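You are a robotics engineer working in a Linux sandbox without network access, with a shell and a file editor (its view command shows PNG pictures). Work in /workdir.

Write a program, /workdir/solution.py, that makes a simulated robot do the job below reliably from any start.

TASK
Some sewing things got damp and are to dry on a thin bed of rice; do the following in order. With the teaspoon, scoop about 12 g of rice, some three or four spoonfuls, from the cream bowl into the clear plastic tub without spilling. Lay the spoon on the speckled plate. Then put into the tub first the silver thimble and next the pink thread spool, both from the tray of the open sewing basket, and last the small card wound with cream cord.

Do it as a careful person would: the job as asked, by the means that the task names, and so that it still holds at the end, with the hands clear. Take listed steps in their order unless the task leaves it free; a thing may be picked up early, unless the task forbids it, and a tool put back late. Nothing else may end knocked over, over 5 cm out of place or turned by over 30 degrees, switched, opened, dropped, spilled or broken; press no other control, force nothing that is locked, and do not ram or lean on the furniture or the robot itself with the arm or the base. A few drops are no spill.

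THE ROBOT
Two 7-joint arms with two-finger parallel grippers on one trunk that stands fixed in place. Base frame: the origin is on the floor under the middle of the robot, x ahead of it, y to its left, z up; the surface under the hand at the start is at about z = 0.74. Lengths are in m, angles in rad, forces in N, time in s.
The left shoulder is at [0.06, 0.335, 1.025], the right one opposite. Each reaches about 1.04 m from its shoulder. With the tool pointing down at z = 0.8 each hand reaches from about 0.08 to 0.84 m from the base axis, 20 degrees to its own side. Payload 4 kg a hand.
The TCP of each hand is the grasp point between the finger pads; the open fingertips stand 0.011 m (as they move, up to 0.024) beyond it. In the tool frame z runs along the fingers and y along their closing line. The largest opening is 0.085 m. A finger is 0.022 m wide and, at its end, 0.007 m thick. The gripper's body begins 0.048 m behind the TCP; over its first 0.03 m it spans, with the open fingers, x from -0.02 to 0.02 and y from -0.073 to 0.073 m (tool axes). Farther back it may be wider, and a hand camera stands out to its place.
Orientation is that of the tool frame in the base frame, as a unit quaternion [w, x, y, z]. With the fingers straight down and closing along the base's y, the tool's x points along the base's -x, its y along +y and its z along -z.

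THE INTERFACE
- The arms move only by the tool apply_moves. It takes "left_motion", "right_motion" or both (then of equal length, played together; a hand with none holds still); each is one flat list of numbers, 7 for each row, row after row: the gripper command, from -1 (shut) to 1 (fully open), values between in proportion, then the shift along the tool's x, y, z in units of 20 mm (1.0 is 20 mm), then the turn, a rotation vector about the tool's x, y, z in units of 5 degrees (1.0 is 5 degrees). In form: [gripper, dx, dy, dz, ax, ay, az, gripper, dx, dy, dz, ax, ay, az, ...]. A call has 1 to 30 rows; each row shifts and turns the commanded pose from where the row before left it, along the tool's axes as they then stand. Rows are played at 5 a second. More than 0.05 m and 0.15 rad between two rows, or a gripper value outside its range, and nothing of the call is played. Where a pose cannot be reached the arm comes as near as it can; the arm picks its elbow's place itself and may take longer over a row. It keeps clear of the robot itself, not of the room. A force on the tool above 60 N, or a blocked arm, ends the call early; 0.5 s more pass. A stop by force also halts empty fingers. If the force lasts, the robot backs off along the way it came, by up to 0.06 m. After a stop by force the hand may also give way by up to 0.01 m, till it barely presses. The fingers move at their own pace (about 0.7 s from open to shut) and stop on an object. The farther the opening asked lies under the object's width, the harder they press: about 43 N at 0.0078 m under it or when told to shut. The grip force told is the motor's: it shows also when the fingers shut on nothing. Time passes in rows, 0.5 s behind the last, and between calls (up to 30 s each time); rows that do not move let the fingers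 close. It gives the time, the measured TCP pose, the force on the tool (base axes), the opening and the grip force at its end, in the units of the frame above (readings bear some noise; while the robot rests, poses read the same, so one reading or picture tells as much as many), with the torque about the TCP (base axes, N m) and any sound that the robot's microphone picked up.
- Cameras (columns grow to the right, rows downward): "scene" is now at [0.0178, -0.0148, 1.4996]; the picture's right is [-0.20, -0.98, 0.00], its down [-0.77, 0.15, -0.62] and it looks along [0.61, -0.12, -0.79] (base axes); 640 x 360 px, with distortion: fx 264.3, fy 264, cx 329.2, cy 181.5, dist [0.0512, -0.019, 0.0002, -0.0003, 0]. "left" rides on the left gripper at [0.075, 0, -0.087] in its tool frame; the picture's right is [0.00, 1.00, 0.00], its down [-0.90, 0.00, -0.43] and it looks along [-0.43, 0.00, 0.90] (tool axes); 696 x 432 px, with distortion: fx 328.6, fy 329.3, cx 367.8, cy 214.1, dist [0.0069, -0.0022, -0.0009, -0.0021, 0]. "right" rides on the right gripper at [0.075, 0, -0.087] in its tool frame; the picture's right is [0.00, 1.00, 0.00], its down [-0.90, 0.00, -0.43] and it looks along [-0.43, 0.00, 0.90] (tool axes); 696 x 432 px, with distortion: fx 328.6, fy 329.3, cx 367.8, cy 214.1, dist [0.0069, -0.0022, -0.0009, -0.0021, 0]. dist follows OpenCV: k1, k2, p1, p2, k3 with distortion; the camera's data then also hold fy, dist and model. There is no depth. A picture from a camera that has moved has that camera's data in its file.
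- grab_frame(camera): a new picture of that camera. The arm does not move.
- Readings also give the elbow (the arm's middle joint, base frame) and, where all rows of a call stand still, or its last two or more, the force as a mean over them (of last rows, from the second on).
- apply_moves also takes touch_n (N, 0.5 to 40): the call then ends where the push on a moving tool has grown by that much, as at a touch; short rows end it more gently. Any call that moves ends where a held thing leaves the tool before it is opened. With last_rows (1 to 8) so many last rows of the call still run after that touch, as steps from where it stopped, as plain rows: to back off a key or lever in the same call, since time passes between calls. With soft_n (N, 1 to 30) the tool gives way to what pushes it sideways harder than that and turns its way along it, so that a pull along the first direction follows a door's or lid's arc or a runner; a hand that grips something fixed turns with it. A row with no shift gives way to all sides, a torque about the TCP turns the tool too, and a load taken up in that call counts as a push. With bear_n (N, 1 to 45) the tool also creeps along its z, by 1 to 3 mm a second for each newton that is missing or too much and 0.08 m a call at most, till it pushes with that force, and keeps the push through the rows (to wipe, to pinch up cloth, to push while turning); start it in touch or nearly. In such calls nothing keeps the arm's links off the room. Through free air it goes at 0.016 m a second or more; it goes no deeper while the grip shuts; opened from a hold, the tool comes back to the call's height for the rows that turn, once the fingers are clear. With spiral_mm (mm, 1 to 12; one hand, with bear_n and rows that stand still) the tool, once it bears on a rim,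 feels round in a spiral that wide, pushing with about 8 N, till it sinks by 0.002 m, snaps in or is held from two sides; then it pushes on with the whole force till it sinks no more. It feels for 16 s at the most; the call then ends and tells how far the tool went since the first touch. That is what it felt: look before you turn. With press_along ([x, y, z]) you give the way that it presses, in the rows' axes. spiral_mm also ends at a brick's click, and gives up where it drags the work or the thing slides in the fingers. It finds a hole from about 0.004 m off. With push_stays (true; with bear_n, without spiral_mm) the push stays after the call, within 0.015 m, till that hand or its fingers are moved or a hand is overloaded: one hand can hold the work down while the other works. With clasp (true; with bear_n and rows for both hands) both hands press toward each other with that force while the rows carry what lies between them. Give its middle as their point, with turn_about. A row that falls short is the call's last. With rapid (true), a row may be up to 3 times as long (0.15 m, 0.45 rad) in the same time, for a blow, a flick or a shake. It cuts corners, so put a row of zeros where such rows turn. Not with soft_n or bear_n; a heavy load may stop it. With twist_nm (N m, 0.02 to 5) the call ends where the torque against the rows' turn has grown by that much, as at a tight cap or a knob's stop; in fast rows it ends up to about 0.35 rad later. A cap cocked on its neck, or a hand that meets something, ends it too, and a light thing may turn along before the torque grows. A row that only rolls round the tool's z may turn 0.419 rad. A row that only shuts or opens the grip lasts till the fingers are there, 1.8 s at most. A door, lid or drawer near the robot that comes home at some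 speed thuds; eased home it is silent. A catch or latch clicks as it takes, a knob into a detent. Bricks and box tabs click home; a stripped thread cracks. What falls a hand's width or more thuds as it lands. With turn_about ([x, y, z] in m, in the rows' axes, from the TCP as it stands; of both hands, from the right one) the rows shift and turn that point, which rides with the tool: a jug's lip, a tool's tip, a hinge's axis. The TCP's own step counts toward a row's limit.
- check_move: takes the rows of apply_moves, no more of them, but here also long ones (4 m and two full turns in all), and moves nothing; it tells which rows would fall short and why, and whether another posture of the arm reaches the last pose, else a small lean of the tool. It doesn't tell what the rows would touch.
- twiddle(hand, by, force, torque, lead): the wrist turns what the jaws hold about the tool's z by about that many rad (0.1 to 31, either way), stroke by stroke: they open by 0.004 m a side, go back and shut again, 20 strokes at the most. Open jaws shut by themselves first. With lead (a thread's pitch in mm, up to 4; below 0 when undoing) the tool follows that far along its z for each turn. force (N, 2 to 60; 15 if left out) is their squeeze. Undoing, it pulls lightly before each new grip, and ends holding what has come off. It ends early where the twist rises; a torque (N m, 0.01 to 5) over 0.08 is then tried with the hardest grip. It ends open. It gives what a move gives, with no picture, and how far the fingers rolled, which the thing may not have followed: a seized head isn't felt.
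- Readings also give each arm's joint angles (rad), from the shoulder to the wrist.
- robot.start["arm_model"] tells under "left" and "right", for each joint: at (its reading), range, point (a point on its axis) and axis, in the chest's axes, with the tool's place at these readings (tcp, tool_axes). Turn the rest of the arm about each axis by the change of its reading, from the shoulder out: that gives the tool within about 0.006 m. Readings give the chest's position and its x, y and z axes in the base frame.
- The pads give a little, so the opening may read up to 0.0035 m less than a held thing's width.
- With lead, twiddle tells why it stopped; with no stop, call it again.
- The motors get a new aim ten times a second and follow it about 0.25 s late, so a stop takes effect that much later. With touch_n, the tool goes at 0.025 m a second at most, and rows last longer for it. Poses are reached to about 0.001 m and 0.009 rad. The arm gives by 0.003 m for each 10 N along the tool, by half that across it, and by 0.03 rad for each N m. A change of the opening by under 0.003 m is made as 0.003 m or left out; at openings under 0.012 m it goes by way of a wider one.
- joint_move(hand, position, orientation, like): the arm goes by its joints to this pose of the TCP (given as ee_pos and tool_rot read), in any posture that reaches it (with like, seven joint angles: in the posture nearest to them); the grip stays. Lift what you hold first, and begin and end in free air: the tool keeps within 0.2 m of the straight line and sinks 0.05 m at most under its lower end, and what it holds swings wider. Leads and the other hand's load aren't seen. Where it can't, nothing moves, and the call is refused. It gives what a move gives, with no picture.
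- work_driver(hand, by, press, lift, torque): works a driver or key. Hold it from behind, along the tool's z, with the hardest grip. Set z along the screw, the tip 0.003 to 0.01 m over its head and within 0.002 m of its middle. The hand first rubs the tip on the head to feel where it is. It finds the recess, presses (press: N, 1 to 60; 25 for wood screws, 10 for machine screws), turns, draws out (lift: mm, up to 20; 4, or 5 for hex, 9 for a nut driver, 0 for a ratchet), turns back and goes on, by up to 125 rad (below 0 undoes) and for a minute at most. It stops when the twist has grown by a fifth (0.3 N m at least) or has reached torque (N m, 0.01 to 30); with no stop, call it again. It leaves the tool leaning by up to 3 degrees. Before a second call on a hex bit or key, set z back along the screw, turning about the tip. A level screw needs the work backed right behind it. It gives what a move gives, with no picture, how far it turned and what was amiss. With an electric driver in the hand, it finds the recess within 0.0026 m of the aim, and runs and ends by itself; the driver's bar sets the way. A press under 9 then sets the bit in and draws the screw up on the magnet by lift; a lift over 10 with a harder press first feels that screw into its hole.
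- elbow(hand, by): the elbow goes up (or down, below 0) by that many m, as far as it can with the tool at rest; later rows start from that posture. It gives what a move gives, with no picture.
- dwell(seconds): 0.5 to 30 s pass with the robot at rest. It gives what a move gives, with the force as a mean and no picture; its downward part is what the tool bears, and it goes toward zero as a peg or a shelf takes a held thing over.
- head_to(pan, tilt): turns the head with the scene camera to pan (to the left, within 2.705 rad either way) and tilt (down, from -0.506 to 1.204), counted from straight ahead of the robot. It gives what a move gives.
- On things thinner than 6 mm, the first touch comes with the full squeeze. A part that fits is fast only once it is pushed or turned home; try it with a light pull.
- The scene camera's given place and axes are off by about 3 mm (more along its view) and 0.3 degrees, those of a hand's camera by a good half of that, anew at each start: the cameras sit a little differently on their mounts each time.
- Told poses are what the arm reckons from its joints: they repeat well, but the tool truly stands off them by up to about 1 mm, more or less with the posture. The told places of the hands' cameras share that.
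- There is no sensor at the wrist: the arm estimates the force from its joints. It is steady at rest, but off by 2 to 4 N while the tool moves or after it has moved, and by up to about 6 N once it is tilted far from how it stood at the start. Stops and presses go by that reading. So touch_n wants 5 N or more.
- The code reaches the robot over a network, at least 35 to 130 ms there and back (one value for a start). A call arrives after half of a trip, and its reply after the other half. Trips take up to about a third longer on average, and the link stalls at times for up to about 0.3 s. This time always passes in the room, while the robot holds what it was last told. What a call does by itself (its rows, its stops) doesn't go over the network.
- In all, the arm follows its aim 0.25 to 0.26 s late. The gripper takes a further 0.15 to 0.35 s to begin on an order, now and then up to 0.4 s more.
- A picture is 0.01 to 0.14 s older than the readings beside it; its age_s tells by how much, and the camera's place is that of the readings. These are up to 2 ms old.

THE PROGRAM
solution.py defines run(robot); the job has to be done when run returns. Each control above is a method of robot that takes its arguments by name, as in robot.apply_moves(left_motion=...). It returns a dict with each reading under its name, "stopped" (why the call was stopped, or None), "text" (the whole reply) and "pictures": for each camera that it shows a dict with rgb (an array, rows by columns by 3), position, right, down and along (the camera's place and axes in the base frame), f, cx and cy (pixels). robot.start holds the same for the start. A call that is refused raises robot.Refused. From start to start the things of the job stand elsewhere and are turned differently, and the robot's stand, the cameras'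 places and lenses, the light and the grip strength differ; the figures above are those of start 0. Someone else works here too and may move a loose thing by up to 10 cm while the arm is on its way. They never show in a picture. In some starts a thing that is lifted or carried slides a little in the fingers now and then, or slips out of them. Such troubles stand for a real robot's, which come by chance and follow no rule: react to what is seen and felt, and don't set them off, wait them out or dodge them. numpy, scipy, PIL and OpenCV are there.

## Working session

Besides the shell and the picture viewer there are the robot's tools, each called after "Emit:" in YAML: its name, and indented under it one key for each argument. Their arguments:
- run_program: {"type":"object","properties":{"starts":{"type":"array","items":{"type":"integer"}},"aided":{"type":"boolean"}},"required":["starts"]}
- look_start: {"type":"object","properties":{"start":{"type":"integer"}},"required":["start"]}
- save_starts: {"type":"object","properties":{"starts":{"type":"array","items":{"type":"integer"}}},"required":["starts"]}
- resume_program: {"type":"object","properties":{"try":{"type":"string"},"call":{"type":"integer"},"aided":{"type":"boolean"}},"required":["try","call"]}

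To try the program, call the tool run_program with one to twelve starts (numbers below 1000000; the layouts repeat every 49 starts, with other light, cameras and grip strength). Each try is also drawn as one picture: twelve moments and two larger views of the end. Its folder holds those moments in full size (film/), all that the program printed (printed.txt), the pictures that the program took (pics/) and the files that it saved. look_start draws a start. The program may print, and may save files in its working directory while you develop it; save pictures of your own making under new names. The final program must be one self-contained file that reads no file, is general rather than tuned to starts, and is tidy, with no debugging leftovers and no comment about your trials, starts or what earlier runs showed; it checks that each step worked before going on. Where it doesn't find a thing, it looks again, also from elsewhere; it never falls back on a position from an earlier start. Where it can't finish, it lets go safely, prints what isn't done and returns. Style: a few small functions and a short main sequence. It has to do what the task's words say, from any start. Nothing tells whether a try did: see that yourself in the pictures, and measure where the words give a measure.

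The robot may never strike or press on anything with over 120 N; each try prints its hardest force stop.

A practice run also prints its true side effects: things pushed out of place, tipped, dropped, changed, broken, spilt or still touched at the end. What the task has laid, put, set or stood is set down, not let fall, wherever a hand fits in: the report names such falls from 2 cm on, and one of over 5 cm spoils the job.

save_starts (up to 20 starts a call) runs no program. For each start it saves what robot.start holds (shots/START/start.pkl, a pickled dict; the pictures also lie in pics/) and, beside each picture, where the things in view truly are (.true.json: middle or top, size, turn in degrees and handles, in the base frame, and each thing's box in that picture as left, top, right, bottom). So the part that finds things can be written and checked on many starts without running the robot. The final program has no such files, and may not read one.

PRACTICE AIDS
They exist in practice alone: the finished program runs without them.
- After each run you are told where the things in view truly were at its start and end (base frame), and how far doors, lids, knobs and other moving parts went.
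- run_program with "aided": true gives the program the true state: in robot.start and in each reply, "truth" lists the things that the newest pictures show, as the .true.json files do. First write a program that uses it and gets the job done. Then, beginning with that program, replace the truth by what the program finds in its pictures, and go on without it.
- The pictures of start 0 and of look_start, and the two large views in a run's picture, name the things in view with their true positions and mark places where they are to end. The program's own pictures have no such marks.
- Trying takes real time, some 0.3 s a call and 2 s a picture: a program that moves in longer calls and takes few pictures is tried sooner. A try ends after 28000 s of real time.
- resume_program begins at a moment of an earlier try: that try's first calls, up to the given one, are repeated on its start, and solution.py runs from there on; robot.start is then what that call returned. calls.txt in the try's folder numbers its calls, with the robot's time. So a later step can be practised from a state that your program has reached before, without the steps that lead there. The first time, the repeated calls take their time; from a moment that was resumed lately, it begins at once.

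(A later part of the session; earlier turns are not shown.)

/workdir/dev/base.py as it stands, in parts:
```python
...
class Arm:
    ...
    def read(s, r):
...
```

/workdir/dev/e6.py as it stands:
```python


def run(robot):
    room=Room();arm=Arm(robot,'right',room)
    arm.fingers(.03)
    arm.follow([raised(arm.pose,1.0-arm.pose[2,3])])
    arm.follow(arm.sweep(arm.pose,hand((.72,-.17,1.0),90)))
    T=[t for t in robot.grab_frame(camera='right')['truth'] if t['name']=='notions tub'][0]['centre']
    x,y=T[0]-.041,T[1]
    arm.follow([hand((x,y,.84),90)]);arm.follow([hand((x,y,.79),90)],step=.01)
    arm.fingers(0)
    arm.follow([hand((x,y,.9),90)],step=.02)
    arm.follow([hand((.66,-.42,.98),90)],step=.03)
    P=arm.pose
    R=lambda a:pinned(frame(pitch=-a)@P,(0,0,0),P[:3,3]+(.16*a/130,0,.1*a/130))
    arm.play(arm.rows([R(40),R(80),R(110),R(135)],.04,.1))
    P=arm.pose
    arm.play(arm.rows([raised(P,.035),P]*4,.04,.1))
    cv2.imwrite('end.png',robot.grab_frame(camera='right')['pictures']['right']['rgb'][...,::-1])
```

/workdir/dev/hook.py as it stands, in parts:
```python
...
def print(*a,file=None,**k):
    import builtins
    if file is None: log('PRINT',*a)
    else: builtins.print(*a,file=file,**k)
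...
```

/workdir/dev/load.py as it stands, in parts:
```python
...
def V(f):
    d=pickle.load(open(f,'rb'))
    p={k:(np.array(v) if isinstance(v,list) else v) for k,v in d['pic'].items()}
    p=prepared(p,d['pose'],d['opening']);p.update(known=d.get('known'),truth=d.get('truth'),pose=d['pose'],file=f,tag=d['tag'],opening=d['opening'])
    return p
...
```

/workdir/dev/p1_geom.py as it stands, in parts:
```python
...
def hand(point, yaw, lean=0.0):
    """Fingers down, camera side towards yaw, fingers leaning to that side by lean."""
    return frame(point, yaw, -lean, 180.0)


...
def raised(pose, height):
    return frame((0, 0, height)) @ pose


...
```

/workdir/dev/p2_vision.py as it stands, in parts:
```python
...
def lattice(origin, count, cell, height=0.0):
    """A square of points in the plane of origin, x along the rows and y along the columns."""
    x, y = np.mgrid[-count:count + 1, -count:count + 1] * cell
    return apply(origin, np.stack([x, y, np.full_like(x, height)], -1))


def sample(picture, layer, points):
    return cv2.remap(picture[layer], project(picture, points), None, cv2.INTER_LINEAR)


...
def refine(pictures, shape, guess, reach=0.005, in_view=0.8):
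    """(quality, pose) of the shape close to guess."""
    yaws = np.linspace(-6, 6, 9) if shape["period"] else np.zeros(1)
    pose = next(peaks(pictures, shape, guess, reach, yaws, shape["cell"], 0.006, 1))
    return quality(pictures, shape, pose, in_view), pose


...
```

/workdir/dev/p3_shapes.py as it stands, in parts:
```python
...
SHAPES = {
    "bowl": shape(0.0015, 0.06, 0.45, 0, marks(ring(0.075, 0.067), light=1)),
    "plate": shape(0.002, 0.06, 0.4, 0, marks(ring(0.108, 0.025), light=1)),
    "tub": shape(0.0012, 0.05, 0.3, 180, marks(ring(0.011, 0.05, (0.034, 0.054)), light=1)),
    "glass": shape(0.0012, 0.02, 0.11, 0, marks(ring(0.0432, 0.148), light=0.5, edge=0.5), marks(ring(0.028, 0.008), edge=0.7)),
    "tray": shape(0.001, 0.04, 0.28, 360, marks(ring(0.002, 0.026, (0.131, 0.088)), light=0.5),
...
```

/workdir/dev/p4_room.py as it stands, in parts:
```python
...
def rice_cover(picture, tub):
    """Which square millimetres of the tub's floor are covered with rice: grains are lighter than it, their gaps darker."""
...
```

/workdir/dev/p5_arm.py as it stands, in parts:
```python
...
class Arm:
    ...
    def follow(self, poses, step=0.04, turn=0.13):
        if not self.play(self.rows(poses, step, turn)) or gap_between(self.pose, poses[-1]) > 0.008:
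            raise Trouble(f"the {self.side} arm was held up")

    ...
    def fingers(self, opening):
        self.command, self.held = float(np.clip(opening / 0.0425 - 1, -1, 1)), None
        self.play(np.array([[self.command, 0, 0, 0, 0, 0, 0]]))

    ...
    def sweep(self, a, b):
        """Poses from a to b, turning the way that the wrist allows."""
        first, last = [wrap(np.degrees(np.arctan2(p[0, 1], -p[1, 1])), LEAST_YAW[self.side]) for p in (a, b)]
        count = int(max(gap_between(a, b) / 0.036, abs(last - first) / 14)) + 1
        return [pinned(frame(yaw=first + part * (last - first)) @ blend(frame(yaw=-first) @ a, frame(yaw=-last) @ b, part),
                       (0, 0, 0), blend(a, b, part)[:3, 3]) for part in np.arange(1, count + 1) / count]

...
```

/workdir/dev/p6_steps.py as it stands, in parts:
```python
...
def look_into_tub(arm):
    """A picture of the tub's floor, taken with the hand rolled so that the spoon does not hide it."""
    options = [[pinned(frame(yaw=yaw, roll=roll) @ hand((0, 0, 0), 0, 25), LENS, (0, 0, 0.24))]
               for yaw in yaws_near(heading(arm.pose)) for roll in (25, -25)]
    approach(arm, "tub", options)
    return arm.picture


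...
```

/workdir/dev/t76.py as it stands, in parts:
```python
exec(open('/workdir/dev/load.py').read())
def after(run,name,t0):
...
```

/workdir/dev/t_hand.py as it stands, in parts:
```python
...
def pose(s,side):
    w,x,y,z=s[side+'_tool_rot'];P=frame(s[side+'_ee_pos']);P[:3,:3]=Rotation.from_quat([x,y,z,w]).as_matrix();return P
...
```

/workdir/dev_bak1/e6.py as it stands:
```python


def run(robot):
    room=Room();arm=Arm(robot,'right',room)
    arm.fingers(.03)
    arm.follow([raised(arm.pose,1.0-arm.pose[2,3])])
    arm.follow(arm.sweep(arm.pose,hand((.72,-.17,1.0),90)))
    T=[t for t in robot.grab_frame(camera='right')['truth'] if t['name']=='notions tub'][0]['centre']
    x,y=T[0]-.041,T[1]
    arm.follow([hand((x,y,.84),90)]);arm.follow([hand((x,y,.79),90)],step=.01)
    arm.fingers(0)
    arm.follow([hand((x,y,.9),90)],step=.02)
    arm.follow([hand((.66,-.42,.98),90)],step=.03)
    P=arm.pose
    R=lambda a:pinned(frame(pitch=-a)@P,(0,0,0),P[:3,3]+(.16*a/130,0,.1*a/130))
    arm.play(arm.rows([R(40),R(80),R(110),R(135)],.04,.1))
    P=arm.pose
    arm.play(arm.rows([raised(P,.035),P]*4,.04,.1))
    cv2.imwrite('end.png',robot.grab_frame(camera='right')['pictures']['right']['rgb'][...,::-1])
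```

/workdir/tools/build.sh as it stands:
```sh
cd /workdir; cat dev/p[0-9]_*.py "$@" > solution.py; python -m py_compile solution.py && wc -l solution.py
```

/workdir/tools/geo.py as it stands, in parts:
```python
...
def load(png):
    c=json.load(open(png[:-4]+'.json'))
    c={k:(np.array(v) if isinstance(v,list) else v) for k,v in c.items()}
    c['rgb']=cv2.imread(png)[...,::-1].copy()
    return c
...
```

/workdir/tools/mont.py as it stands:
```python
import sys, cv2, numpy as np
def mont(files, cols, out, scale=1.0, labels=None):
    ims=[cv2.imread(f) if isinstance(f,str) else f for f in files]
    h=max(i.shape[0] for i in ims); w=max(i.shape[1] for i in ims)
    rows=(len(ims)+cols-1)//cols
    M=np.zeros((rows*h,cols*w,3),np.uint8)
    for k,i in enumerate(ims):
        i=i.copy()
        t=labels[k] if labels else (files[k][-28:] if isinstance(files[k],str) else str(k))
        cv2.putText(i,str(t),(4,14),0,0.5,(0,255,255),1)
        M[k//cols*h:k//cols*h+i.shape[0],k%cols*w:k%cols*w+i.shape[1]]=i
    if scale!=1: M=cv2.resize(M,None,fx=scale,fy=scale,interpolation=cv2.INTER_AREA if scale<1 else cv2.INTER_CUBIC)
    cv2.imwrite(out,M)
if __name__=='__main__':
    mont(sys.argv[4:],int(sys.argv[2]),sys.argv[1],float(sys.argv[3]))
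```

View /workdir/view/s.png

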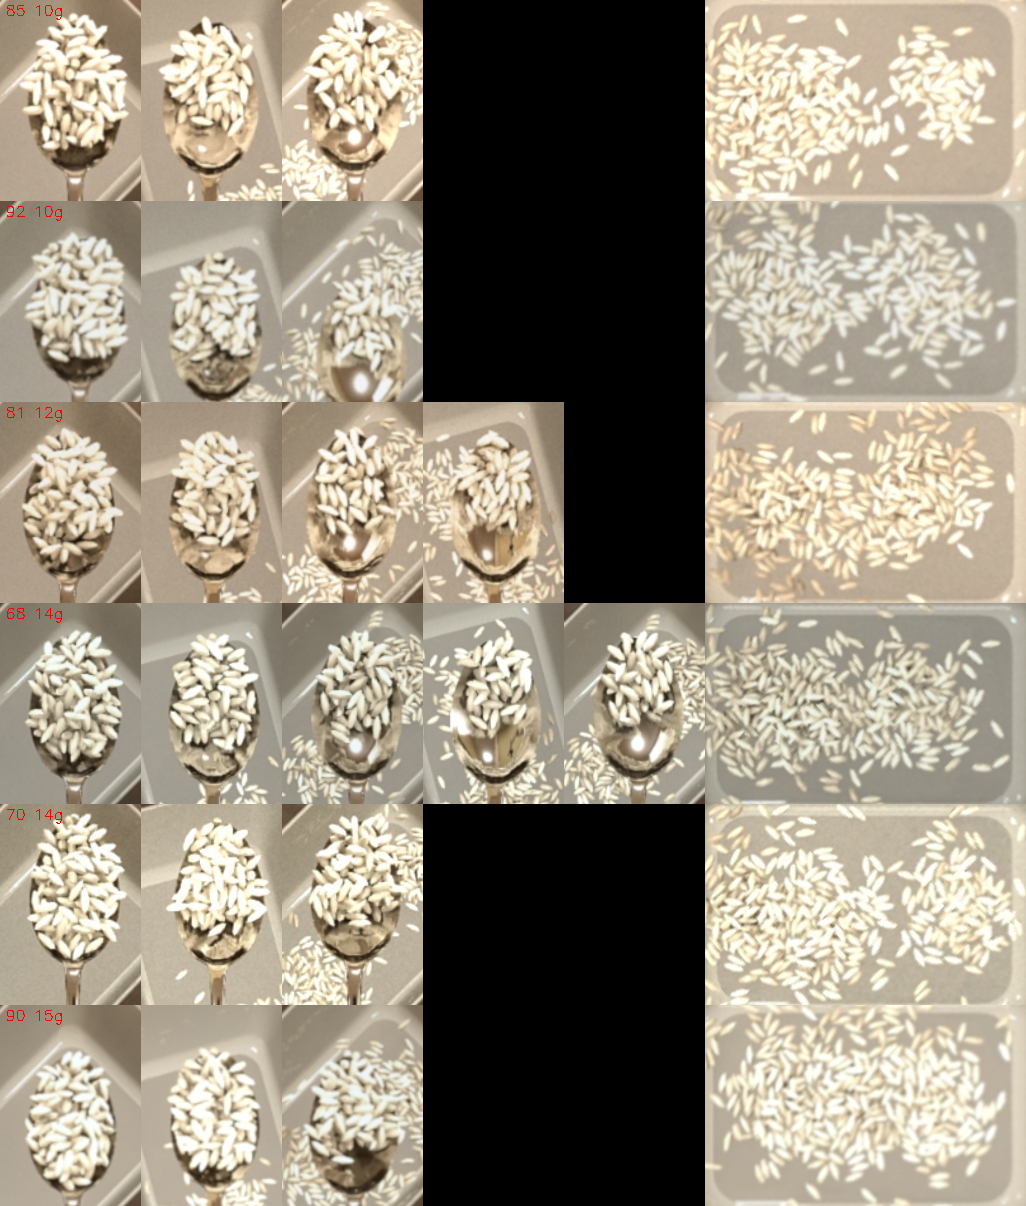

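```bash
cd /workdir && ls runs/047_start70 runs/0[01][0-9]_* -d | head -50 | tr '\n' ' '; ls runs/047_start70; grep -rl "spilled" runs --include=*.txt --include=*.json 2>/dev/null | head; ls runs/*/end.png; ls dev tools
```

```text
runs/011_start15 runs/011_start16 runs/011_start6 runs/011_start8 runs/012_start1 runs/012_start17 runs/012_start18 runs/012_start20 runs/013_start18 runs/013_start19 runs/013_start20 runs/013_start21 runs/013_start28 runs/013_start32 runs/014_start19 runs/015_start19 runs/016_start21 runs/017_start17 runs/018_start28 runs/019_start18 runs/019_start20 runs/019_start22 runs/019_start23 runs/019_start24 runs/019_start25 runs/019_start26 runs/019_start27 runs/019_start29 runs/019_start30 runs/019_start31 runs/019_start32 runs/047_start70 calls.txt
end.png
film
film.png
log.txt
pics
printed.txt
solution.py
runs/015_start19/end.png
runs/016_start21/end.png
runs/018_start28/end.png
runs/042_start81/end.png
runs/043_start90/end.png
runs/044_start85/end.png
runs/045_start92/end.png
runs/046_start68/end.png
runs/047_start70/end.png
dev:
base.py
cand0.pkl
cand1.pkl
clut.pkl
e1.py
e10.py
e11.py
e2.py
e3.py
e4.py
e5.py
e6.py
e7.py
e8.py
e9.py
fake.py
hook.py
load.py
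p1_geom.py
p2_vision.py
p3_shapes.py
p4_room.py
p5_arm.py
p6_steps.py
parts.pkl
replay.py
spoonsets.pkl
surv0.pkl
surv1.pkl
t1.py
t10.py
t11.py
t12.py
t13.py
t14.py
t15.py
t16.py
t17.py
t18.py
t19.py
t2.py
t20.py
t21.py
t22.py
t3.py
t30.py
t31.py
t32.py
t33.py
t34.py
t4.py
t40.py
t41.py
t42.py
t43.py
t44.py
t45.py
t46.py
t47.py
t48.py
t49.py
t5.py
t50.py
t51.py
t51b.py
t52.py
t53.py
t54.py
t6.py
t60.py
t61.py
t62.py
t63.py
t64.py
t65.py
t66.py
t7.py
t70.py
t71.py
t72.py
t73.py
t74.py
t75.py
t76.py
t77.py
t78.py
t79.py
t8.py
t80.py
t9.py
t_hand.py
thimbles.pkl
thimsets.pkl

tools:
build.sh
drops.py
ev.sh
ev2.sh
geo.py
log.sh
mont.py
post.py
setdown.py
sub.py
sum.py
vp.py
```

```bash
cd /workdir && python - <<'E'
import cv2,numpy as np
ims=[cv2.resize(cv2.imread(f'runs/{r}/end.png'),None,fx=.72,fy=.72) for r in ('044_start85','045_start92','047_start70','043_start90')]
cv2.imwrite('view/s.png',np.vstack([np.hstack(ims[:2]),np.hstack(ims[2:])]))
E
ls runs/044_start85/film
```

```text
00_0s.png
01_14s.png
02_33s.png
03_43s.png
04_74s.png
05_89s.png
06_118s.png
07_134s.png
08_162s.png
09_184s.png
10_223s.png
11_244s.png
```

View /workdir/view/s.png

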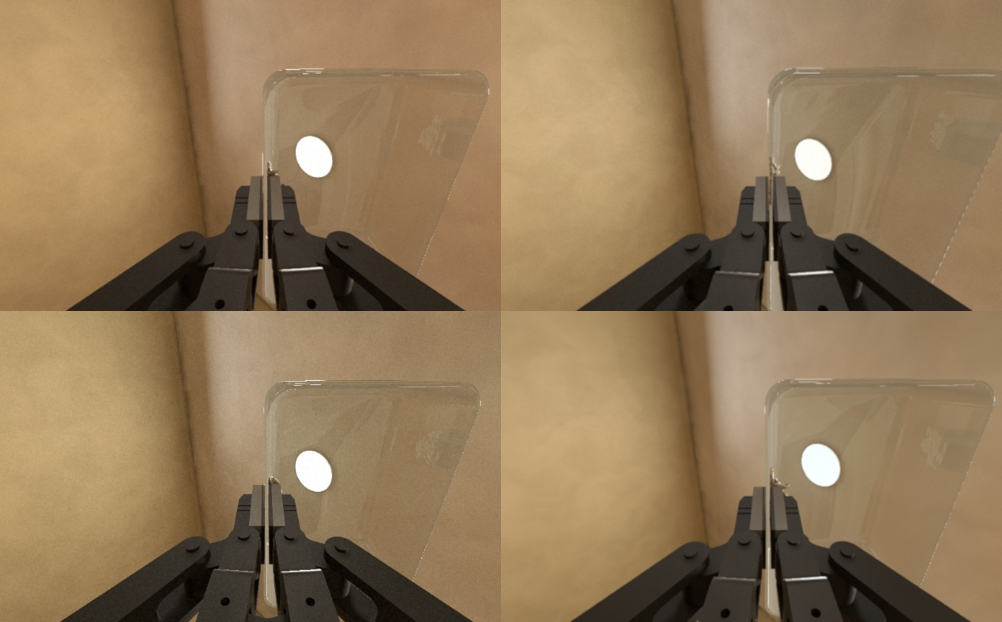

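```bash
cd /workdir && cat > /tmp/a.py <<'E'
exec(open('/workdir/dev/load.py').read())
rows=[]
for r,m in (('041_start85',10),('041_start92',10),('041_start81',12),('036_start68',14),('036_start70',14),('041_start90',15)):
    ims=[];out=[]
    for f in sorted(glob.glob(f'runs/{r}/v*look_into_tub.pkl')):
        d=pickle.load(open(f,'rb'));p=V(f)
        tub=refine([p],SHAPES['tub'],d['places']['tub'],.008,.4)[1]
        c=rice_cover(p,tub)
        dt=cv2.distanceTransform(np.pad(c,1).astype(np.uint8),cv2.DIST_L2,5)
        out.append('%d/%d'%(c.sum(),dt.sum()))
    im=sample(p,'rgb',lattice(tub,240,.00025,.004)[80:-80]).astype(np.uint8)
    cm=np.zeros_like(im);cm[32:32+260,32:32+420]=cv2.resize(c.astype(np.uint8)*255,None,fx=4,fy=4,interpolation=0)[...,None]
    row=np.hstack([im,cm]).copy();cv2.putText(row,f'{r[-2:]} {m}g',(5,15),0,.5,(255,0,0),1);rows.append(row)
    print(r,m,out)
cv2.imwrite('view/s.png',cv2.resize(np.hstack([np.vstack(rows[:3]),np.vstack(rows[3:])]),None,fx=.8,fy=.8,interpolation=cv2.INTER_AREA)[...,::-1])
E
python /tmp/a.py
```

```text
041_start85 10 ['1541/5890', '2192/5830', '3475/14925']
041_start92 10 ['1602/6309', '2902/8581', '3624/13751']
041_start81 12 ['1396/4777', '2308/7695', '3344/12652', '3458/14048']
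036_start68 14 ['1249/4196', '2334/6996', '3179/10545', '3278/12037', '3620/16936']
036_start70 14 ['1392/4199', '2552/7340', '4130/18689']
041_start90 15 ['1774/8349', '3434/11938', '4347/28485']
```

View /workdir/view/s.png

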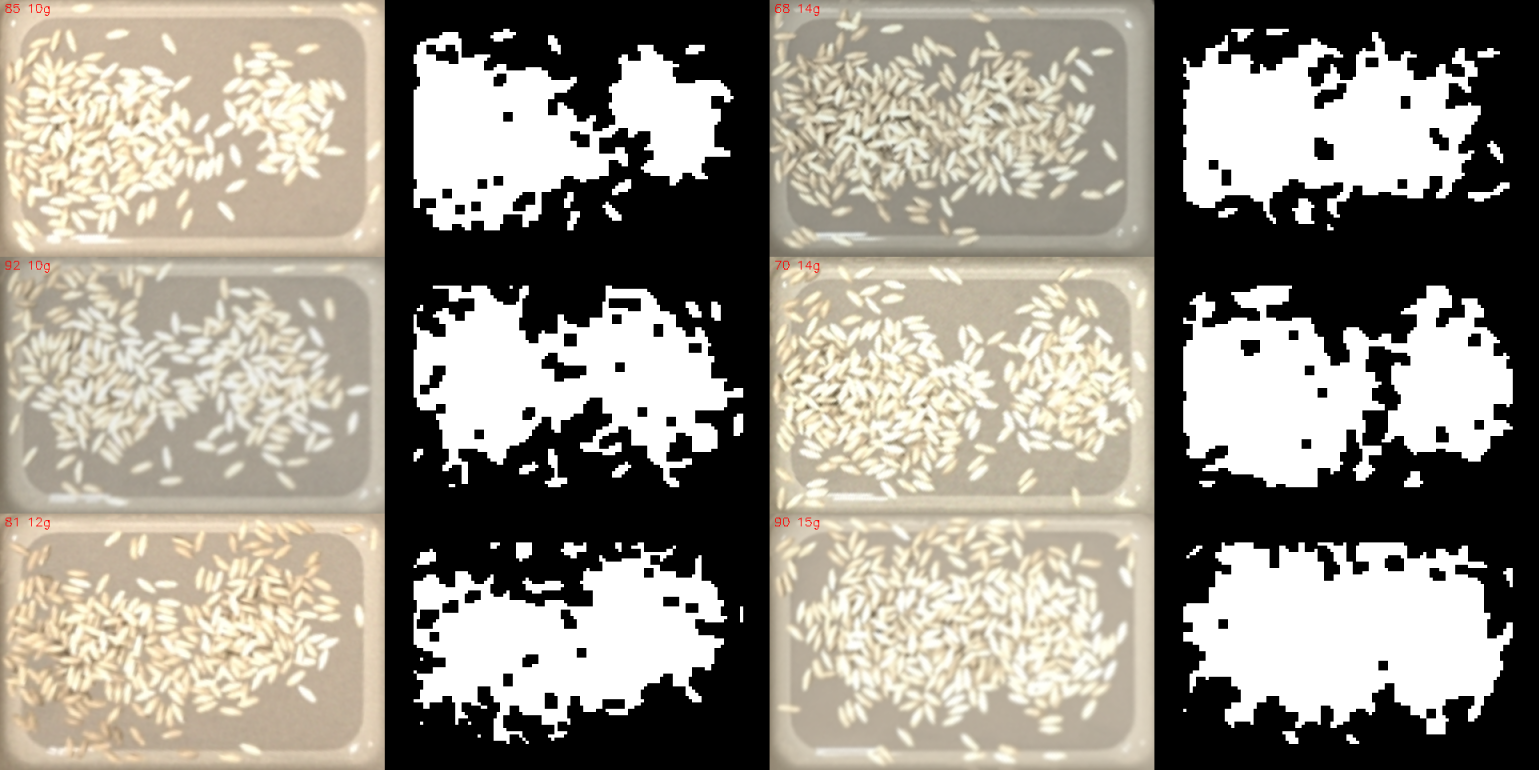

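```bash
cd /workdir && python - <<'E'
s=open('dev/e6.py').read()
s=s.replace("""    arm.fingers(.03)
    arm.follow([raised(arm.pose,1.0-arm.pose[2,3])])
""","""    if arm.opening<.012:
        arm.command=-1
        arm.follow([raised(arm.pose,1.05-arm.pose[2,3])])
        arm.follow(arm.sweep(arm.pose,hand((.45,-.6,1.05),0,15)))
    arm.fingers(.03)
    arm.follow([raised(arm.pose,1.0-arm.pose[2,3])])
""")
open('dev/e6.py','w').write(s)
E
sh tools/build.sh dev/hook.py dev/e6.py; for r in 041_start85 041_start92 041_start81 036_start68 036_start70 041_start90; do t=$(grep "rice mm2" runs/$r/log.txt | sed -n 2p | awk '{print $1}'); echo -n "$r: "; awk -v t=$t '$2<=t+0.05{l=$0}END{print l}' runs/$r/calls.txt; done
```

```text
1160 solution.py
041_start85: 105 164.0 s apply_moves
041_start92: 121 172.3 s grab_frame
041_start81: 119 169.3 s apply_moves
036_start68: 121 174.8 s grab_frame
036_start70: 106 165.0 s apply_moves
041_start90: 106 153.7 s apply_moves
```

Emit:
resume_program:
  try: "041_start85"
  call: 105
  aided: true

```text
start 85: the program ran to its end; ended at 193 s after 14 calls; force stops 0; side effects: notions tub tipped; spilled 8 ml or g; notions tub was pushed out of place; notions tub is still touched; drawer teaspoon was dropped, not set down; something was spilt; picture: runs/048_start85/film.png
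truly, at the start (base frame, m): teaspoon middle [0.397, 0.011, 0.747], turned 176.0 degrees; cereal bowl middle [0.59, -0.2, 0.774], turned 90.0 degrees; notions tub middle [0.77, -0.18, 0.765], turned 90.0 degrees; plate middle [0.389, -0.475, 0.753], turned -122.0 degrees; thimble middle [0.725, 0.375, 0.82], turned 90.0 degrees; thread spool middle [0.785, 0.35, 0.825], turned 90.0 degrees; card of piping cord middle [0.524, 0.051, 0.755], turned -110.0 degrees; starch can cap middle [0.498, 0.342, 0.864], turned 100.0 degrees; steam iron middle [0.66, 0.169, 0.863], turned -81.0 degrees; drinking glass middle [0.405, -0.178, 0.814], turned 90.0 degrees; starch can middle [0.498, 0.342, 0.803], turned 100.0 degrees; thread spool middle [0.65, 0.275, 0.825], turned 90.0 degrees; thread spool middle [0.605, 0.362, 0.825], turned 90.0 degrees; steam iron cord middle [0.428, 0.272, 0.749]; notions tray middle [0.69, 0.319, 0.821], turned 90.0 degrees; sewing basket lid middle [0.69, 0.461, 0.914], turned to 108.0 degrees (shut 0.0, open 108.0)
truly, at the end (base frame, m): teaspoon middle [0.347, -0.602, 0.747], turned 1.0 degrees; cereal bowl middle [0.59, -0.2, 0.774], turned 90.0 degrees; notions tub middle [0.816, -0.42, 1.134], turned 89.0 degrees; plate middle [0.389, -0.475, 0.753], turned -122.0 degrees; thimble middle [0.725, 0.375, 0.82], turned 90.0 degrees; thread spool middle [0.785, 0.35, 0.825], turned 90.0 degrees; card of piping cord middle [0.524, 0.051, 0.755], turned -110.0 degrees; sewing basket lid middle [0.69, 0.461, 0.914], turned to 108.0 degrees (shut 0.0, open 108.0); starch can cap middle [0.498, 0.342, 0.864], turned 100.0 degrees; thread spool middle [0.605, 0.362, 0.825], turned 90.0 degrees; thread spool middle [0.65, 0.275, 0.825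], turned 90.0 degrees; notions tray middle [0.69, 0.319, 0.821], turned 90.0 degrees; starch can middle [0.498, 0.342, 0.803], turned 100.0 degrees; steam iron middle [0.66, 0.169, 0.863], turned -81.0 degrees; elastic roll middle [0.765, 0.272, 0.824], turned 90.0 degrees; sewing basket middle [0.69, 0.319, 0.784], turned 90.0 degrees
truly, parts that move: sewing basket lid turns from 0 (shut) to 108 (open) degrees: 108 at the start, 108 to 108 on the way, 108 at the end
```

Emit:
resume_program:
  try: "041_start92"
  call: 121
  aided: true

```text
start 92: the program ran to its end; ended at 201 s after 14 calls; force stops 0; side effects: notions tub tipped; spilled 9 ml or g; notions tub was pushed out of place; notions tub is still touched; drawer teaspoon was dropped, not set down; something was spilt; picture: runs/049_start92/film.png
truly, at the start (base frame, m): teaspoon middle [0.411, 0.004, 0.747], turned 175.0 degrees; cereal bowl middle [0.59, -0.2, 0.774], turned 90.0 degrees; notions tub middle [0.77, -0.18, 0.765], turned 90.0 degrees; plate middle [0.375, -0.443, 0.753], turned -13.0 degrees; thimble middle [0.725, 0.375, 0.82], turned 90.0 degrees; thread spool middle [0.785, 0.35, 0.825], turned 90.0 degrees; card of piping cord middle [0.458, -0.075, 0.755], turned -75.0 degrees; steam iron middle [0.66, 0.169, 0.863], turned -81.0 degrees; starch can cap middle [0.498, 0.342, 0.864], turned 100.0 degrees; thread spool middle [0.65, 0.275, 0.825], turned 90.0 degrees; starch can middle [0.498, 0.342, 0.803], turned 100.0 degrees; thread spool middle [0.605, 0.362, 0.825], turned 90.0 degrees; drinking glass middle [0.405, -0.178, 0.814], turned 90.0 degrees; notions tray middle [0.69, 0.319, 0.821], turned 90.0 degrees; steam iron cord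 middle [0.428, 0.272, 0.749]; elastic roll middle [0.765, 0.272, 0.824], turned 90.0 degrees
truly, at the end (base frame, m): teaspoon middle [0.316, -0.601, 0.747], turned 0.0 degrees; cereal bowl middle [0.59, -0.2, 0.774], turned 90.0 degrees; notions tub middle [0.82, -0.418, 1.138], turned 90.0 degrees; plate middle [0.375, -0.443, 0.753], turned -13.0 degrees; thimble middle [0.725, 0.375, 0.82], turned 90.0 degrees; thread spool middle [0.785, 0.35, 0.825], turned 90.0 degrees; card of piping cord middle [0.458, -0.075, 0.755], turned -75.0 degrees; sewing basket lid middle [0.69, 0.461, 0.914], turned to 108.0 degrees (shut 0.0, open 108.0); starch can cap middle [0.498, 0.342, 0.864], turned 100.0 degrees; thread spool middle [0.605, 0.362, 0.825], turned 90.0 degrees; thread spool middle [0.65, 0.275, 0.825], turned 90.0 degrees; notions tray middle [0.69, 0.319, 0.821], turned 90.0 degrees; starch can middle [0.498, 0.342, 0.803], turned 100.0 degrees; steam iron middle [0.66, 0.169, 0.863], turned -81.0 degrees; elastic roll middle [0.765, 0.272, 0.824], turned 90.0 degrees; sewing basket middle [0.69, 0.319, 0.784], turned 90.0 degrees
truly, parts that move: sewing basket lid turns from 0 (shut) to 108 (open) degrees: 108 at the start, 108 to 108 on the way, 108 at the end
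```

Emit:
resume_program:
  try: "041_start81"
  call: 119
  aided: true

```text
start 81: the program ran to its end; ended at 199 s after 14 calls; force stops 0; side effects: drawer teaspoon tipped; notions tub tipped; drawer teaspoon on the floor; spilled 8 ml or g; notions tub was pushed out of place; notions tub is still touched; picture: runs/050_start81/film.png
truly, at the start (base frame, m): teaspoon middle [0.478, -0.164, 0.747], turned 93.0 degrees; cereal bowl middle [0.59, -0.15, 0.774], turned 90.0 degrees; notions tub middle [0.77, -0.13, 0.765], turned 90.0 degrees; plate middle [0.389, -0.428, 0.753], turned -38.0 degrees; thread spool middle [0.785, 0.4, 0.825], turned 90.0 degrees; card of piping cord middle [0.513, 0.114, 0.755], turned -136.0 degrees; drinking glass middle [0.405, -0.128, 0.814], turned 90.0 degrees; starch can cap middle [0.498, 0.392, 0.864], turned 100.0 degrees; steam iron middle [0.66, 0.219, 0.863], turned -81.0 degrees; steam iron cord middle [0.428, 0.322, 0.749]; starch can middle [0.498, 0.392, 0.803], turned 100.0 degrees; thread spool middle [0.65, 0.325, 0.825], turned 90.0 degrees; thread spool middle [0.605, 0.412, 0.825], turned 90.0 degrees; notions tray middle [0.69, 0.369, 0.821], turned 90.0 degrees; steam iron plug middle [0.33, 0.557, 0.875], turned 0.0 degrees; sewing basket middle [0.69, 0.369, 0.784], turned 90.0 degrees
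truly, at the end (base frame, m): teaspoon middle [0.173, -0.607, 0.008], turned 14.0 degrees; cereal bowl middle [0.59, -0.15, 0.774], turned 90.0 degrees; notions tub middle [0.818, -0.419, 1.135], turned 90.0 degrees; plate middle [0.389, -0.428, 0.753], turned -38.0 degrees; thimble middle [0.725, 0.425, 0.82], turned 90.0 degrees; thread spool middle [0.785, 0.4, 0.825], turned 90.0 degrees; card of piping cord middle [0.513, 0.114, 0.755], turned -136.0 degrees; starch can cap middle [0.498, 0.392, 0.864], turned 100.0 degrees; sewing basket lid middle [0.69, 0.511, 0.914], turned to 108.0 degrees (shut 0.0, open 108.0); thread spool middle [0.65, 0.325, 0.825], turned 90.0 degrees; thread spool middle [0.605, 0.412, 0.825], turned 90.0 degrees; steam iron middle [0.66, 0.219, 0.863], turned -81.0 degrees; notions tray middle [0.69, 0.369, 0.821], turned 90.0 degrees; elastic roll middle [0.765, 0.322, 0.824], turned 90.0 degrees; starch can middle [0.498, 0.392, 0.803], turned 100.0 degrees; sewing basket middle [0.69, 0.369, 0.784], turned 90.0 degrees
truly, parts that move: sewing basket lid turns from 0 (shut) to 108 (open) degrees: 108 at the start, 108 to 108 on the way, 108 at the end; basket handle turns from -116 (shut) to 116 (open) degrees: 116 at the start, 116 to 116 on the way, 116 at the end
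```

Emit:
resume_program:
  try: "036_start70"
  call: 106
  aided: true

```text
start 70: the program ran to its end; ended at 194 s after 14 calls; force stops 0; side effects: drawer teaspoon tipped; notions tub tipped; spilled 10 ml or g; notions tub was pushed out of place; notions tub is still touched; drawer teaspoon was dropped, not set down; picture: runs/051_start70/film.png
truly, at the start (base frame, m): teaspoon middle [0.317, -0.026, 0.747], turned -118.0 degrees; cereal bowl middle [0.59, -0.2, 0.774], turned 90.0 degrees; notions tub middle [0.77, -0.18, 0.765], turned 90.0 degrees; plate middle [0.36, -0.542, 0.753], turned 170.0 degrees; thread spool middle [0.785, 0.35, 0.825], turned 90.0 degrees; card of piping cord middle [0.514, -0.053, 0.755], turned -175.0 degrees; starch can cap middle [0.498, 0.342, 0.864], turned 100.0 degrees; steam iron middle [0.66, 0.169, 0.863], turned -81.0 degrees; drinking glass middle [0.405, -0.178, 0.814], turned 90.0 degrees; starch can middle [0.498, 0.342, 0.803], turned 100.0 degrees; steam iron cord middle [0.428, 0.272, 0.749]; thread spool middle [0.65, 0.275, 0.825], turned 90.0 degrees; thread spool middle [0.605, 0.362, 0.825], turned 90.0 degrees; steam iron plug middle [0.33, 0.507, 0.875], turned 0.0 degrees; notions tray middle [0.69, 0.319, 0.821], turned 90.0 degrees; sewing basket lid middle [0.69, 0.461, 0.914], turned to 108.0 degrees (shut 0.0, open 108.0)
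truly, at the end (base frame, m): teaspoon middle [0.361, -0.574, 0.753], turned -16.0 degrees; cereal bowl middle [0.59, -0.2, 0.774], turned 90.0 degrees; notions tub middle [0.816, -0.42, 1.131], turned 90.0 degrees; plate middle [0.36, -0.542, 0.753], turned 170.0 degrees; thimble middle [0.725, 0.375, 0.82], turned 90.0 degrees; thread spool middle [0.785, 0.35, 0.825], turned 90.0 degrees; card of piping cord middle [0.514, -0.053, 0.755], turned -175.0 degrees; sewing basket lid middle [0.69, 0.461, 0.914], turned to 108.0 degrees (shut 0.0, open 108.0); starch can cap middle [0.498, 0.342, 0.864], turned 100.0 degrees; thread spool middle [0.605, 0.362, 0.825], turned 90.0 degrees; thread spool middle [0.65, 0.275, 0.825], turned 90.0 degrees; notions tray middle [0.69, 0.319, 0.821], turned 90.0 degrees; starch can middle [0.498, 0.342, 0.803], turned 100.0 degrees; steam iron middle [0.66, 0.169, 0.863], turned -81.0 degrees; elastic roll middle [0.765, 0.272, 0.824], turned 90.0 degrees; sewing basket middle [0.69, 0.319, 0.784], turned 90.0 degrees
truly, parts that move: sewing basket lid turns from 0 (shut) to 108 (open) degrees: 108 at the start, 108 to 108 on the way, 108 at the end; basket handle turns from -116 (shut) to 116 (open) degrees: 116 at the start, 116 to 116 on the way, 116 at the end
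```

Emit:
resume_program:
  try: "041_start90"
  call: 106
  aided: true

```text
start 90: the program crashed; ended at 155 s after 1 calls; force stops 0; side effects: drawer teaspoon is still touched; picture: runs/052_start90/film.png
truly, at the start (base frame, m): teaspoon middle [0.264, 0.032, 0.747], turned 170.0 degrees; cereal bowl middle [0.54, -0.15, 0.774], turned 90.0 degrees; notions tub middle [0.72, -0.13, 0.765], turned 90.0 degrees; plate middle [0.344, -0.44, 0.753], turned -115.0 degrees; thimble middle [0.675, 0.425, 0.82], turned 90.0 degrees; thread spool middle [0.735, 0.4, 0.825], turned 90.0 degrees; card of piping cord middle [0.387, 0.119, 0.755], turned -12.0 degrees; steam iron middle [0.61, 0.219, 0.863], turned -81.0 degrees; starch can cap middle [0.448, 0.392, 0.864], turned 100.0 degrees; drinking glass middle [0.355, -0.128, 0.814], turned 90.0 degrees; thread spool middle [0.6, 0.325, 0.825], turned 90.0 degrees; thread spool middle [0.555, 0.412, 0.825], turned 90.0 degrees; starch can middle [0.448, 0.392, 0.803], turned 100.0 degrees; notions tray middle [0.64, 0.369, 0.821], turned 90.0 degrees; elastic roll middle [0.715, 0.322, 0.824], turned 90.0 degrees; steam iron cord middle [0.378, 0.322, 0.749]
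truly, at the end (base frame, m): teaspoon middle [0.666, -0.12, 1.006], turned 77.0 degrees; cereal bowl middle [0.54, -0.15, 0.774], turned 90.0 degrees; notions tub middle [0.72, -0.13, 0.765], turned 90.0 degrees; plate middle [0.344, -0.44, 0.753], turned -115.0 degrees; thimble middle [0.675, 0.425, 0.82], turned 90.0 degrees; thread spool middle [0.735, 0.4, 0.825], turned 90.0 degrees; card of piping cord middle [0.387, 0.119, 0.755], turned -12.0 degrees; sewing basket lid middle [0.64, 0.511, 0.914], turned to 108.0 degrees (shut 0.0, open 108.0); thread spool middle [0.6, 0.325, 0.825], turned 90.0 degrees; starch can cap middle [0.448, 0.392, 0.864], turned 100.0 degrees; thread spool middle [0.555, 0.412, 0.825], turned 90.0 degrees; notions tray middle [0.64, 0.369, 0.821], turned 90.0 degrees; steam iron middle [0.61, 0.219, 0.863], turned -81.0 degrees; elastic roll middle [0.715, 0.322, 0.824], turned 90.0 degrees; sewing basket middle [0.64, 0.369, 0.784], turned 90.0 degrees; starch can middle [0.448, 0.392, 0.803], turned 100.0 degrees
truly, parts that move: sewing basket lid turns from 0 (shut) to 108 (open) degrees: 108 at the start, 108 to 108 on the way, 108 at the end
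Traceback (most recent call last):
  File "solution.py", line 1144, in run
    arm.follow([raised(arm.pose,1.05-arm.pose[2,3])])
    ~~~~~~~~~~^^^^^^^^^^^^^^^^^^^^^^^^^^^^^^^^^^^^^^^
  File "solution.py", line 562, in follow
    raise Trouble(f"the {self.side} arm was held up")
<run_path>.Trouble: the right arm was held up
```

```bash
cd /workdir && cat > dev/t90.py <<'E'
exec(open('/workdir/dev/load.py').read())
DATA=[('041_start85',1,8),('041_start92',1,9),('041_start81',1,8),('036_start70',1,10),('041_start85',-1,10),('041_start92',-1,10),('041_start81',-1,12),('036_start68',-1,14),('036_start70',-1,14),('041_start90',-1,15)]
def get(r,k):
    f=sorted(glob.glob(f'runs/{r}/v*look_into_tub.pkl'))[k];d=pickle.load(open(f,'rb'));p=V(f)
    return p,refine([p],SHAPES['tub'],d['places']['tub'],.008,.4)[1]
def disk(n): return cv2.getStructuringElement(cv2.MORPH_ELLIPSE,(n,n))
def feats(p,tub):
    c=.0005
    light=cv2.GaussianBlur(sample(p,'light',lattice(tub,130,c,.004)[40:-40]),(0,0),.6)
    inside=np.hypot(*(np.abs(np.mgrid[-90:91,-130:131])-[[[66]],[[106]]]).clip(0))<13
    top=cv2.morphologyEx(light,cv2.MORPH_TOPHAT,disk(11))
    con=np.percentile(top[inside],97)
    g=inside&(top>.4*con)
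    rho=cv2.GaussianBlur(g.astype(np.float32),(0,0),6)
    cl=cv2.morphologyEx(np.uint8(g),cv2.MORPH_CLOSE,disk(7))>0
    cl2=cv2.morphologyEx(np.uint8(g),cv2.MORPH_CLOSE,disk(11))>0
    dt=cv2.distanceTransform(np.uint8(cl2),cv2.DIST_L2,5)
    old=rice_cover(p,tub).sum()
    return dict(old=old,g=g.sum()/4,cl=cl.sum()/4,cl2=cl2.sum()/4,rho2=(rho**2).sum()/4,dt=dt.sum()/8,top=(top*inside).sum()/con/4,con=con),np.hstack([(light-light.min())/np.ptp(light),top/con,g*.5+cl*.5])
if __name__=='__main__':
    R=[feats(*get(r,k)) for r,k,m in DATA];M=np.array([m for *_,m in DATA])
    for key in R[0][0]:
        x=np.array([r[0][key] for r in R]);a=(x@M)/(x@x)
        print(key,'%.5f'%a,np.round(a*x,1),'sd %.2f'%np.std(a*x-M),'corr %.2f'%np.corrcoef(x,M)[0,1])
    print(M)
    ims=[r[1] for r in R]
    cv2.imwrite('view/s.png',(np.hstack([np.vstack(ims[:5]),np.vstack(ims[5:])]).clip(0,1)*255).astype(np.uint8))
E
python dev/t90.py
```

```text
old 0.00336 [ 7.4  9.7  7.8  8.6 11.7 12.2 11.6 12.2 13.9 14.6] sd 1.19 corr 0.88
g 0.00417 [ 9.  10.4  8.8  9.2 12.3 11.6 11.4 11.2 13.8 12.6] sd 1.60 corr 0.77
cl 0.00281 [ 8.6 10.2  8.9  9.3 11.8 11.3 11.8 11.7 13.7 13.4] sd 1.26 corr 0.88
cl2 0.00238 [ 8.8 10.6  8.9  9.5 11.4 11.9 11.9 11.5 13.3 13. ] sd 1.43 corr 0.84
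rho2 0.01007 [ 7.9  9.1  7.9  8.5 12.9 10.8 11.8 11.9 15.4 12.9] sd 1.49 corr 0.81
dt 0.00039 [ 6.9  8.1  6.2  7.4 11.8  9.9 11.6 13.7 13.3 17.5] sd 1.44 corr 0.93
top 0.00449 [ 9.3 10.6  9.4  9.9 11.8 11.5 11.4 11.4 13.3 12.2] sd 1.64 corr 0.80
con 36.60338 [10.8  9.9 10.5 12.1 10.3 10.1 10.5 14.  11.6 10.1] sd 2.27 corr 0.39
[ 8  9  8 10 10 10 12 14 14 15]
```

View /workdir/view/s.png

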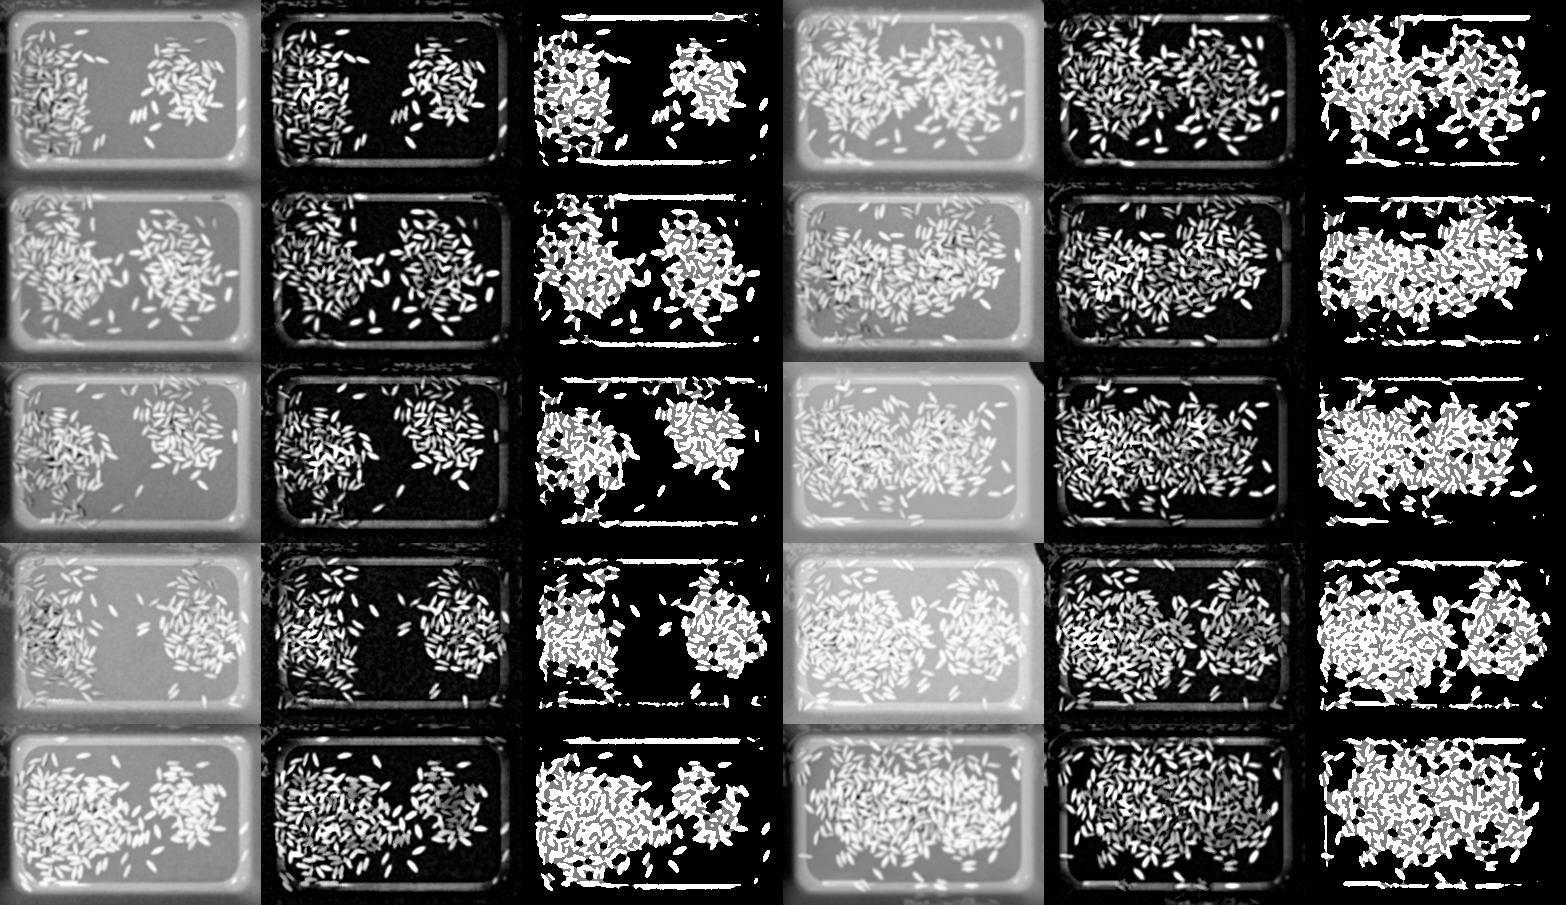

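```bash
cd /workdir && grep -nE ">> (pick|press_flat)|PRINT|CONFIRM spoon|FIND spoon|left the|MOVED" runs/041_start93/log.txt | cut -c1-170 | head -50
```

```text
34:  56.3 FIND spoon True 0.52 (-1 -1) 0 cpu 3
38:  56.3 >> pick spoon
41:  74.6 CONFIRM spoon True 0.37 (-1 -2) -1
54:  95.2 >> pick spoon
57:  97.9 MOVED teaspoon (403 44 747) -> (691 -352 747) yaw -31.0 tilt 5
58:  97.9 CONFIRM spoon True 0.56 (-2 2) -0
108: 182.2 MOVED teaspoon (819 -155 860) -> (684 -345 747) yaw -30.0 tilt 3
111: 185.6 FIND spoon True 0.39 (-1 1) -0 cpu 4
112: 185.6 >> press_flat
115: 192.3 CONFIRM spoon True 0.31 (-2 1) -0
119: 197.0 >> pick spoon
122: 199.6 CONFIRM spoon True 0.40 (-2 1) -0
126: 206.0    r (655 -330 814) yaw -30 gap 0.0 elb (334 -223 1326) q [0.4, 0.8, 0.4, 1.7, -0.0, 0.4, -0.6] ['stopped in row 4 (right hand): the held thing left the tool; 
128: 206.0 PRINT Trouble: the spoon slipped out.
130: 208.6 MOVED teaspoon (684 -345 747) -> (673 -337 747) yaw -32.0 tilt 0
137: 214.3 FIND spoon True 0.41 (-1 -0) 0 cpu 7
138: 214.3 >> press_flat
141: 228.6 CONFIRM spoon False 0.00 (-1 -0) 0
146: 235.4 FIND spoon True 0.60 (-3 -2) 0 cpu 3
148: 241.7 CONFIRM spoon False 0.00 (-3 -2) 0
152: 246.7 >> pick spoon
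155: 254.1 CONFIRM spoon True 0.41 (-2 1) 0
159: 264.0    r (646 -321 815) yaw -31 gap 0.0 elb (327 -216 1330) q [0.4, 0.8, 0.4, 1.7, 0.0, 0.4, -0.7] ['stopped in row 4 (right hand): the held thing left the tool; t
161: 264.0 PRINT Trouble: the spoon slipped out.
163: 266.7 MOVED teaspoon (674 -337 747) -> (662 -332 747) yaw -31.0 tilt 5
170: 272.4 FIND spoon True 0.42 (-1 1) 1 cpu 4
171: 272.4 >> press_flat
174: 283.9 CONFIRM spoon False 0.00 (-1 1) 1
179: 290.3 FIND spoon True 0.61 (-2 -2) -1 cpu 2
181: 295.3 CONFIRM spoon False 0.00 (-2 -2) -1
185: 300.1 >> pick spoon
188: 307.5 CONFIRM spoon True 0.48 (-2 1) -0
192: 313.1    r (634 -314 814) yaw -30 gap 0.0 elb (321 -215 1334) q [0.4, 0.7, 0.4, 1.8, 0.0, 0.3, -0.7] ['stopped in row 4 (right hand): the held thing left the tool; t
194: 313.1 PRINT Trouble: the spoon slipped out.
196: 315.8 MOVED teaspoon (663 -331 747) -> (660 -329 747) yaw -30.0 tilt 5
203: 321.5 FIND spoon True 0.47 (-1 0) -0 cpu 4
204: 321.5 >> press_flat
207: 333.2 CONFIRM spoon False 0.00 (-1 0) -0
212: 339.6 FIND spoon True 0.55 (-2 -2) -0 cpu 2
214: 344.6 CONFIRM spoon False 0.00 (-2 -2) -0
218: 349.4 >> pick spoon
221: 357.0 CONFIRM spoon True 0.42 (-2 1) -0
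253: 407.1 MOVED teaspoon (422 -376 862) -> (424 -372 755) yaw -90.0 tilt 4
262: 418.5 >> pick thimble
286: 454.6 >> pick thimble
289: 459.9 MOVED thimble (725 425 820) -> (429 133 750) yaw 91.0 tilt 0
304: 476.2 MOVED notions tub (770 -130 765) -> (764 -125 765) yaw 93.0 tilt 0
305: 476.2 MOVED thimble (673 -28 847) -> (749 -86 756) yaw 91.0 tilt 14
316: 490.1 >> pick spool
335: 518.8 >> pick spool
```

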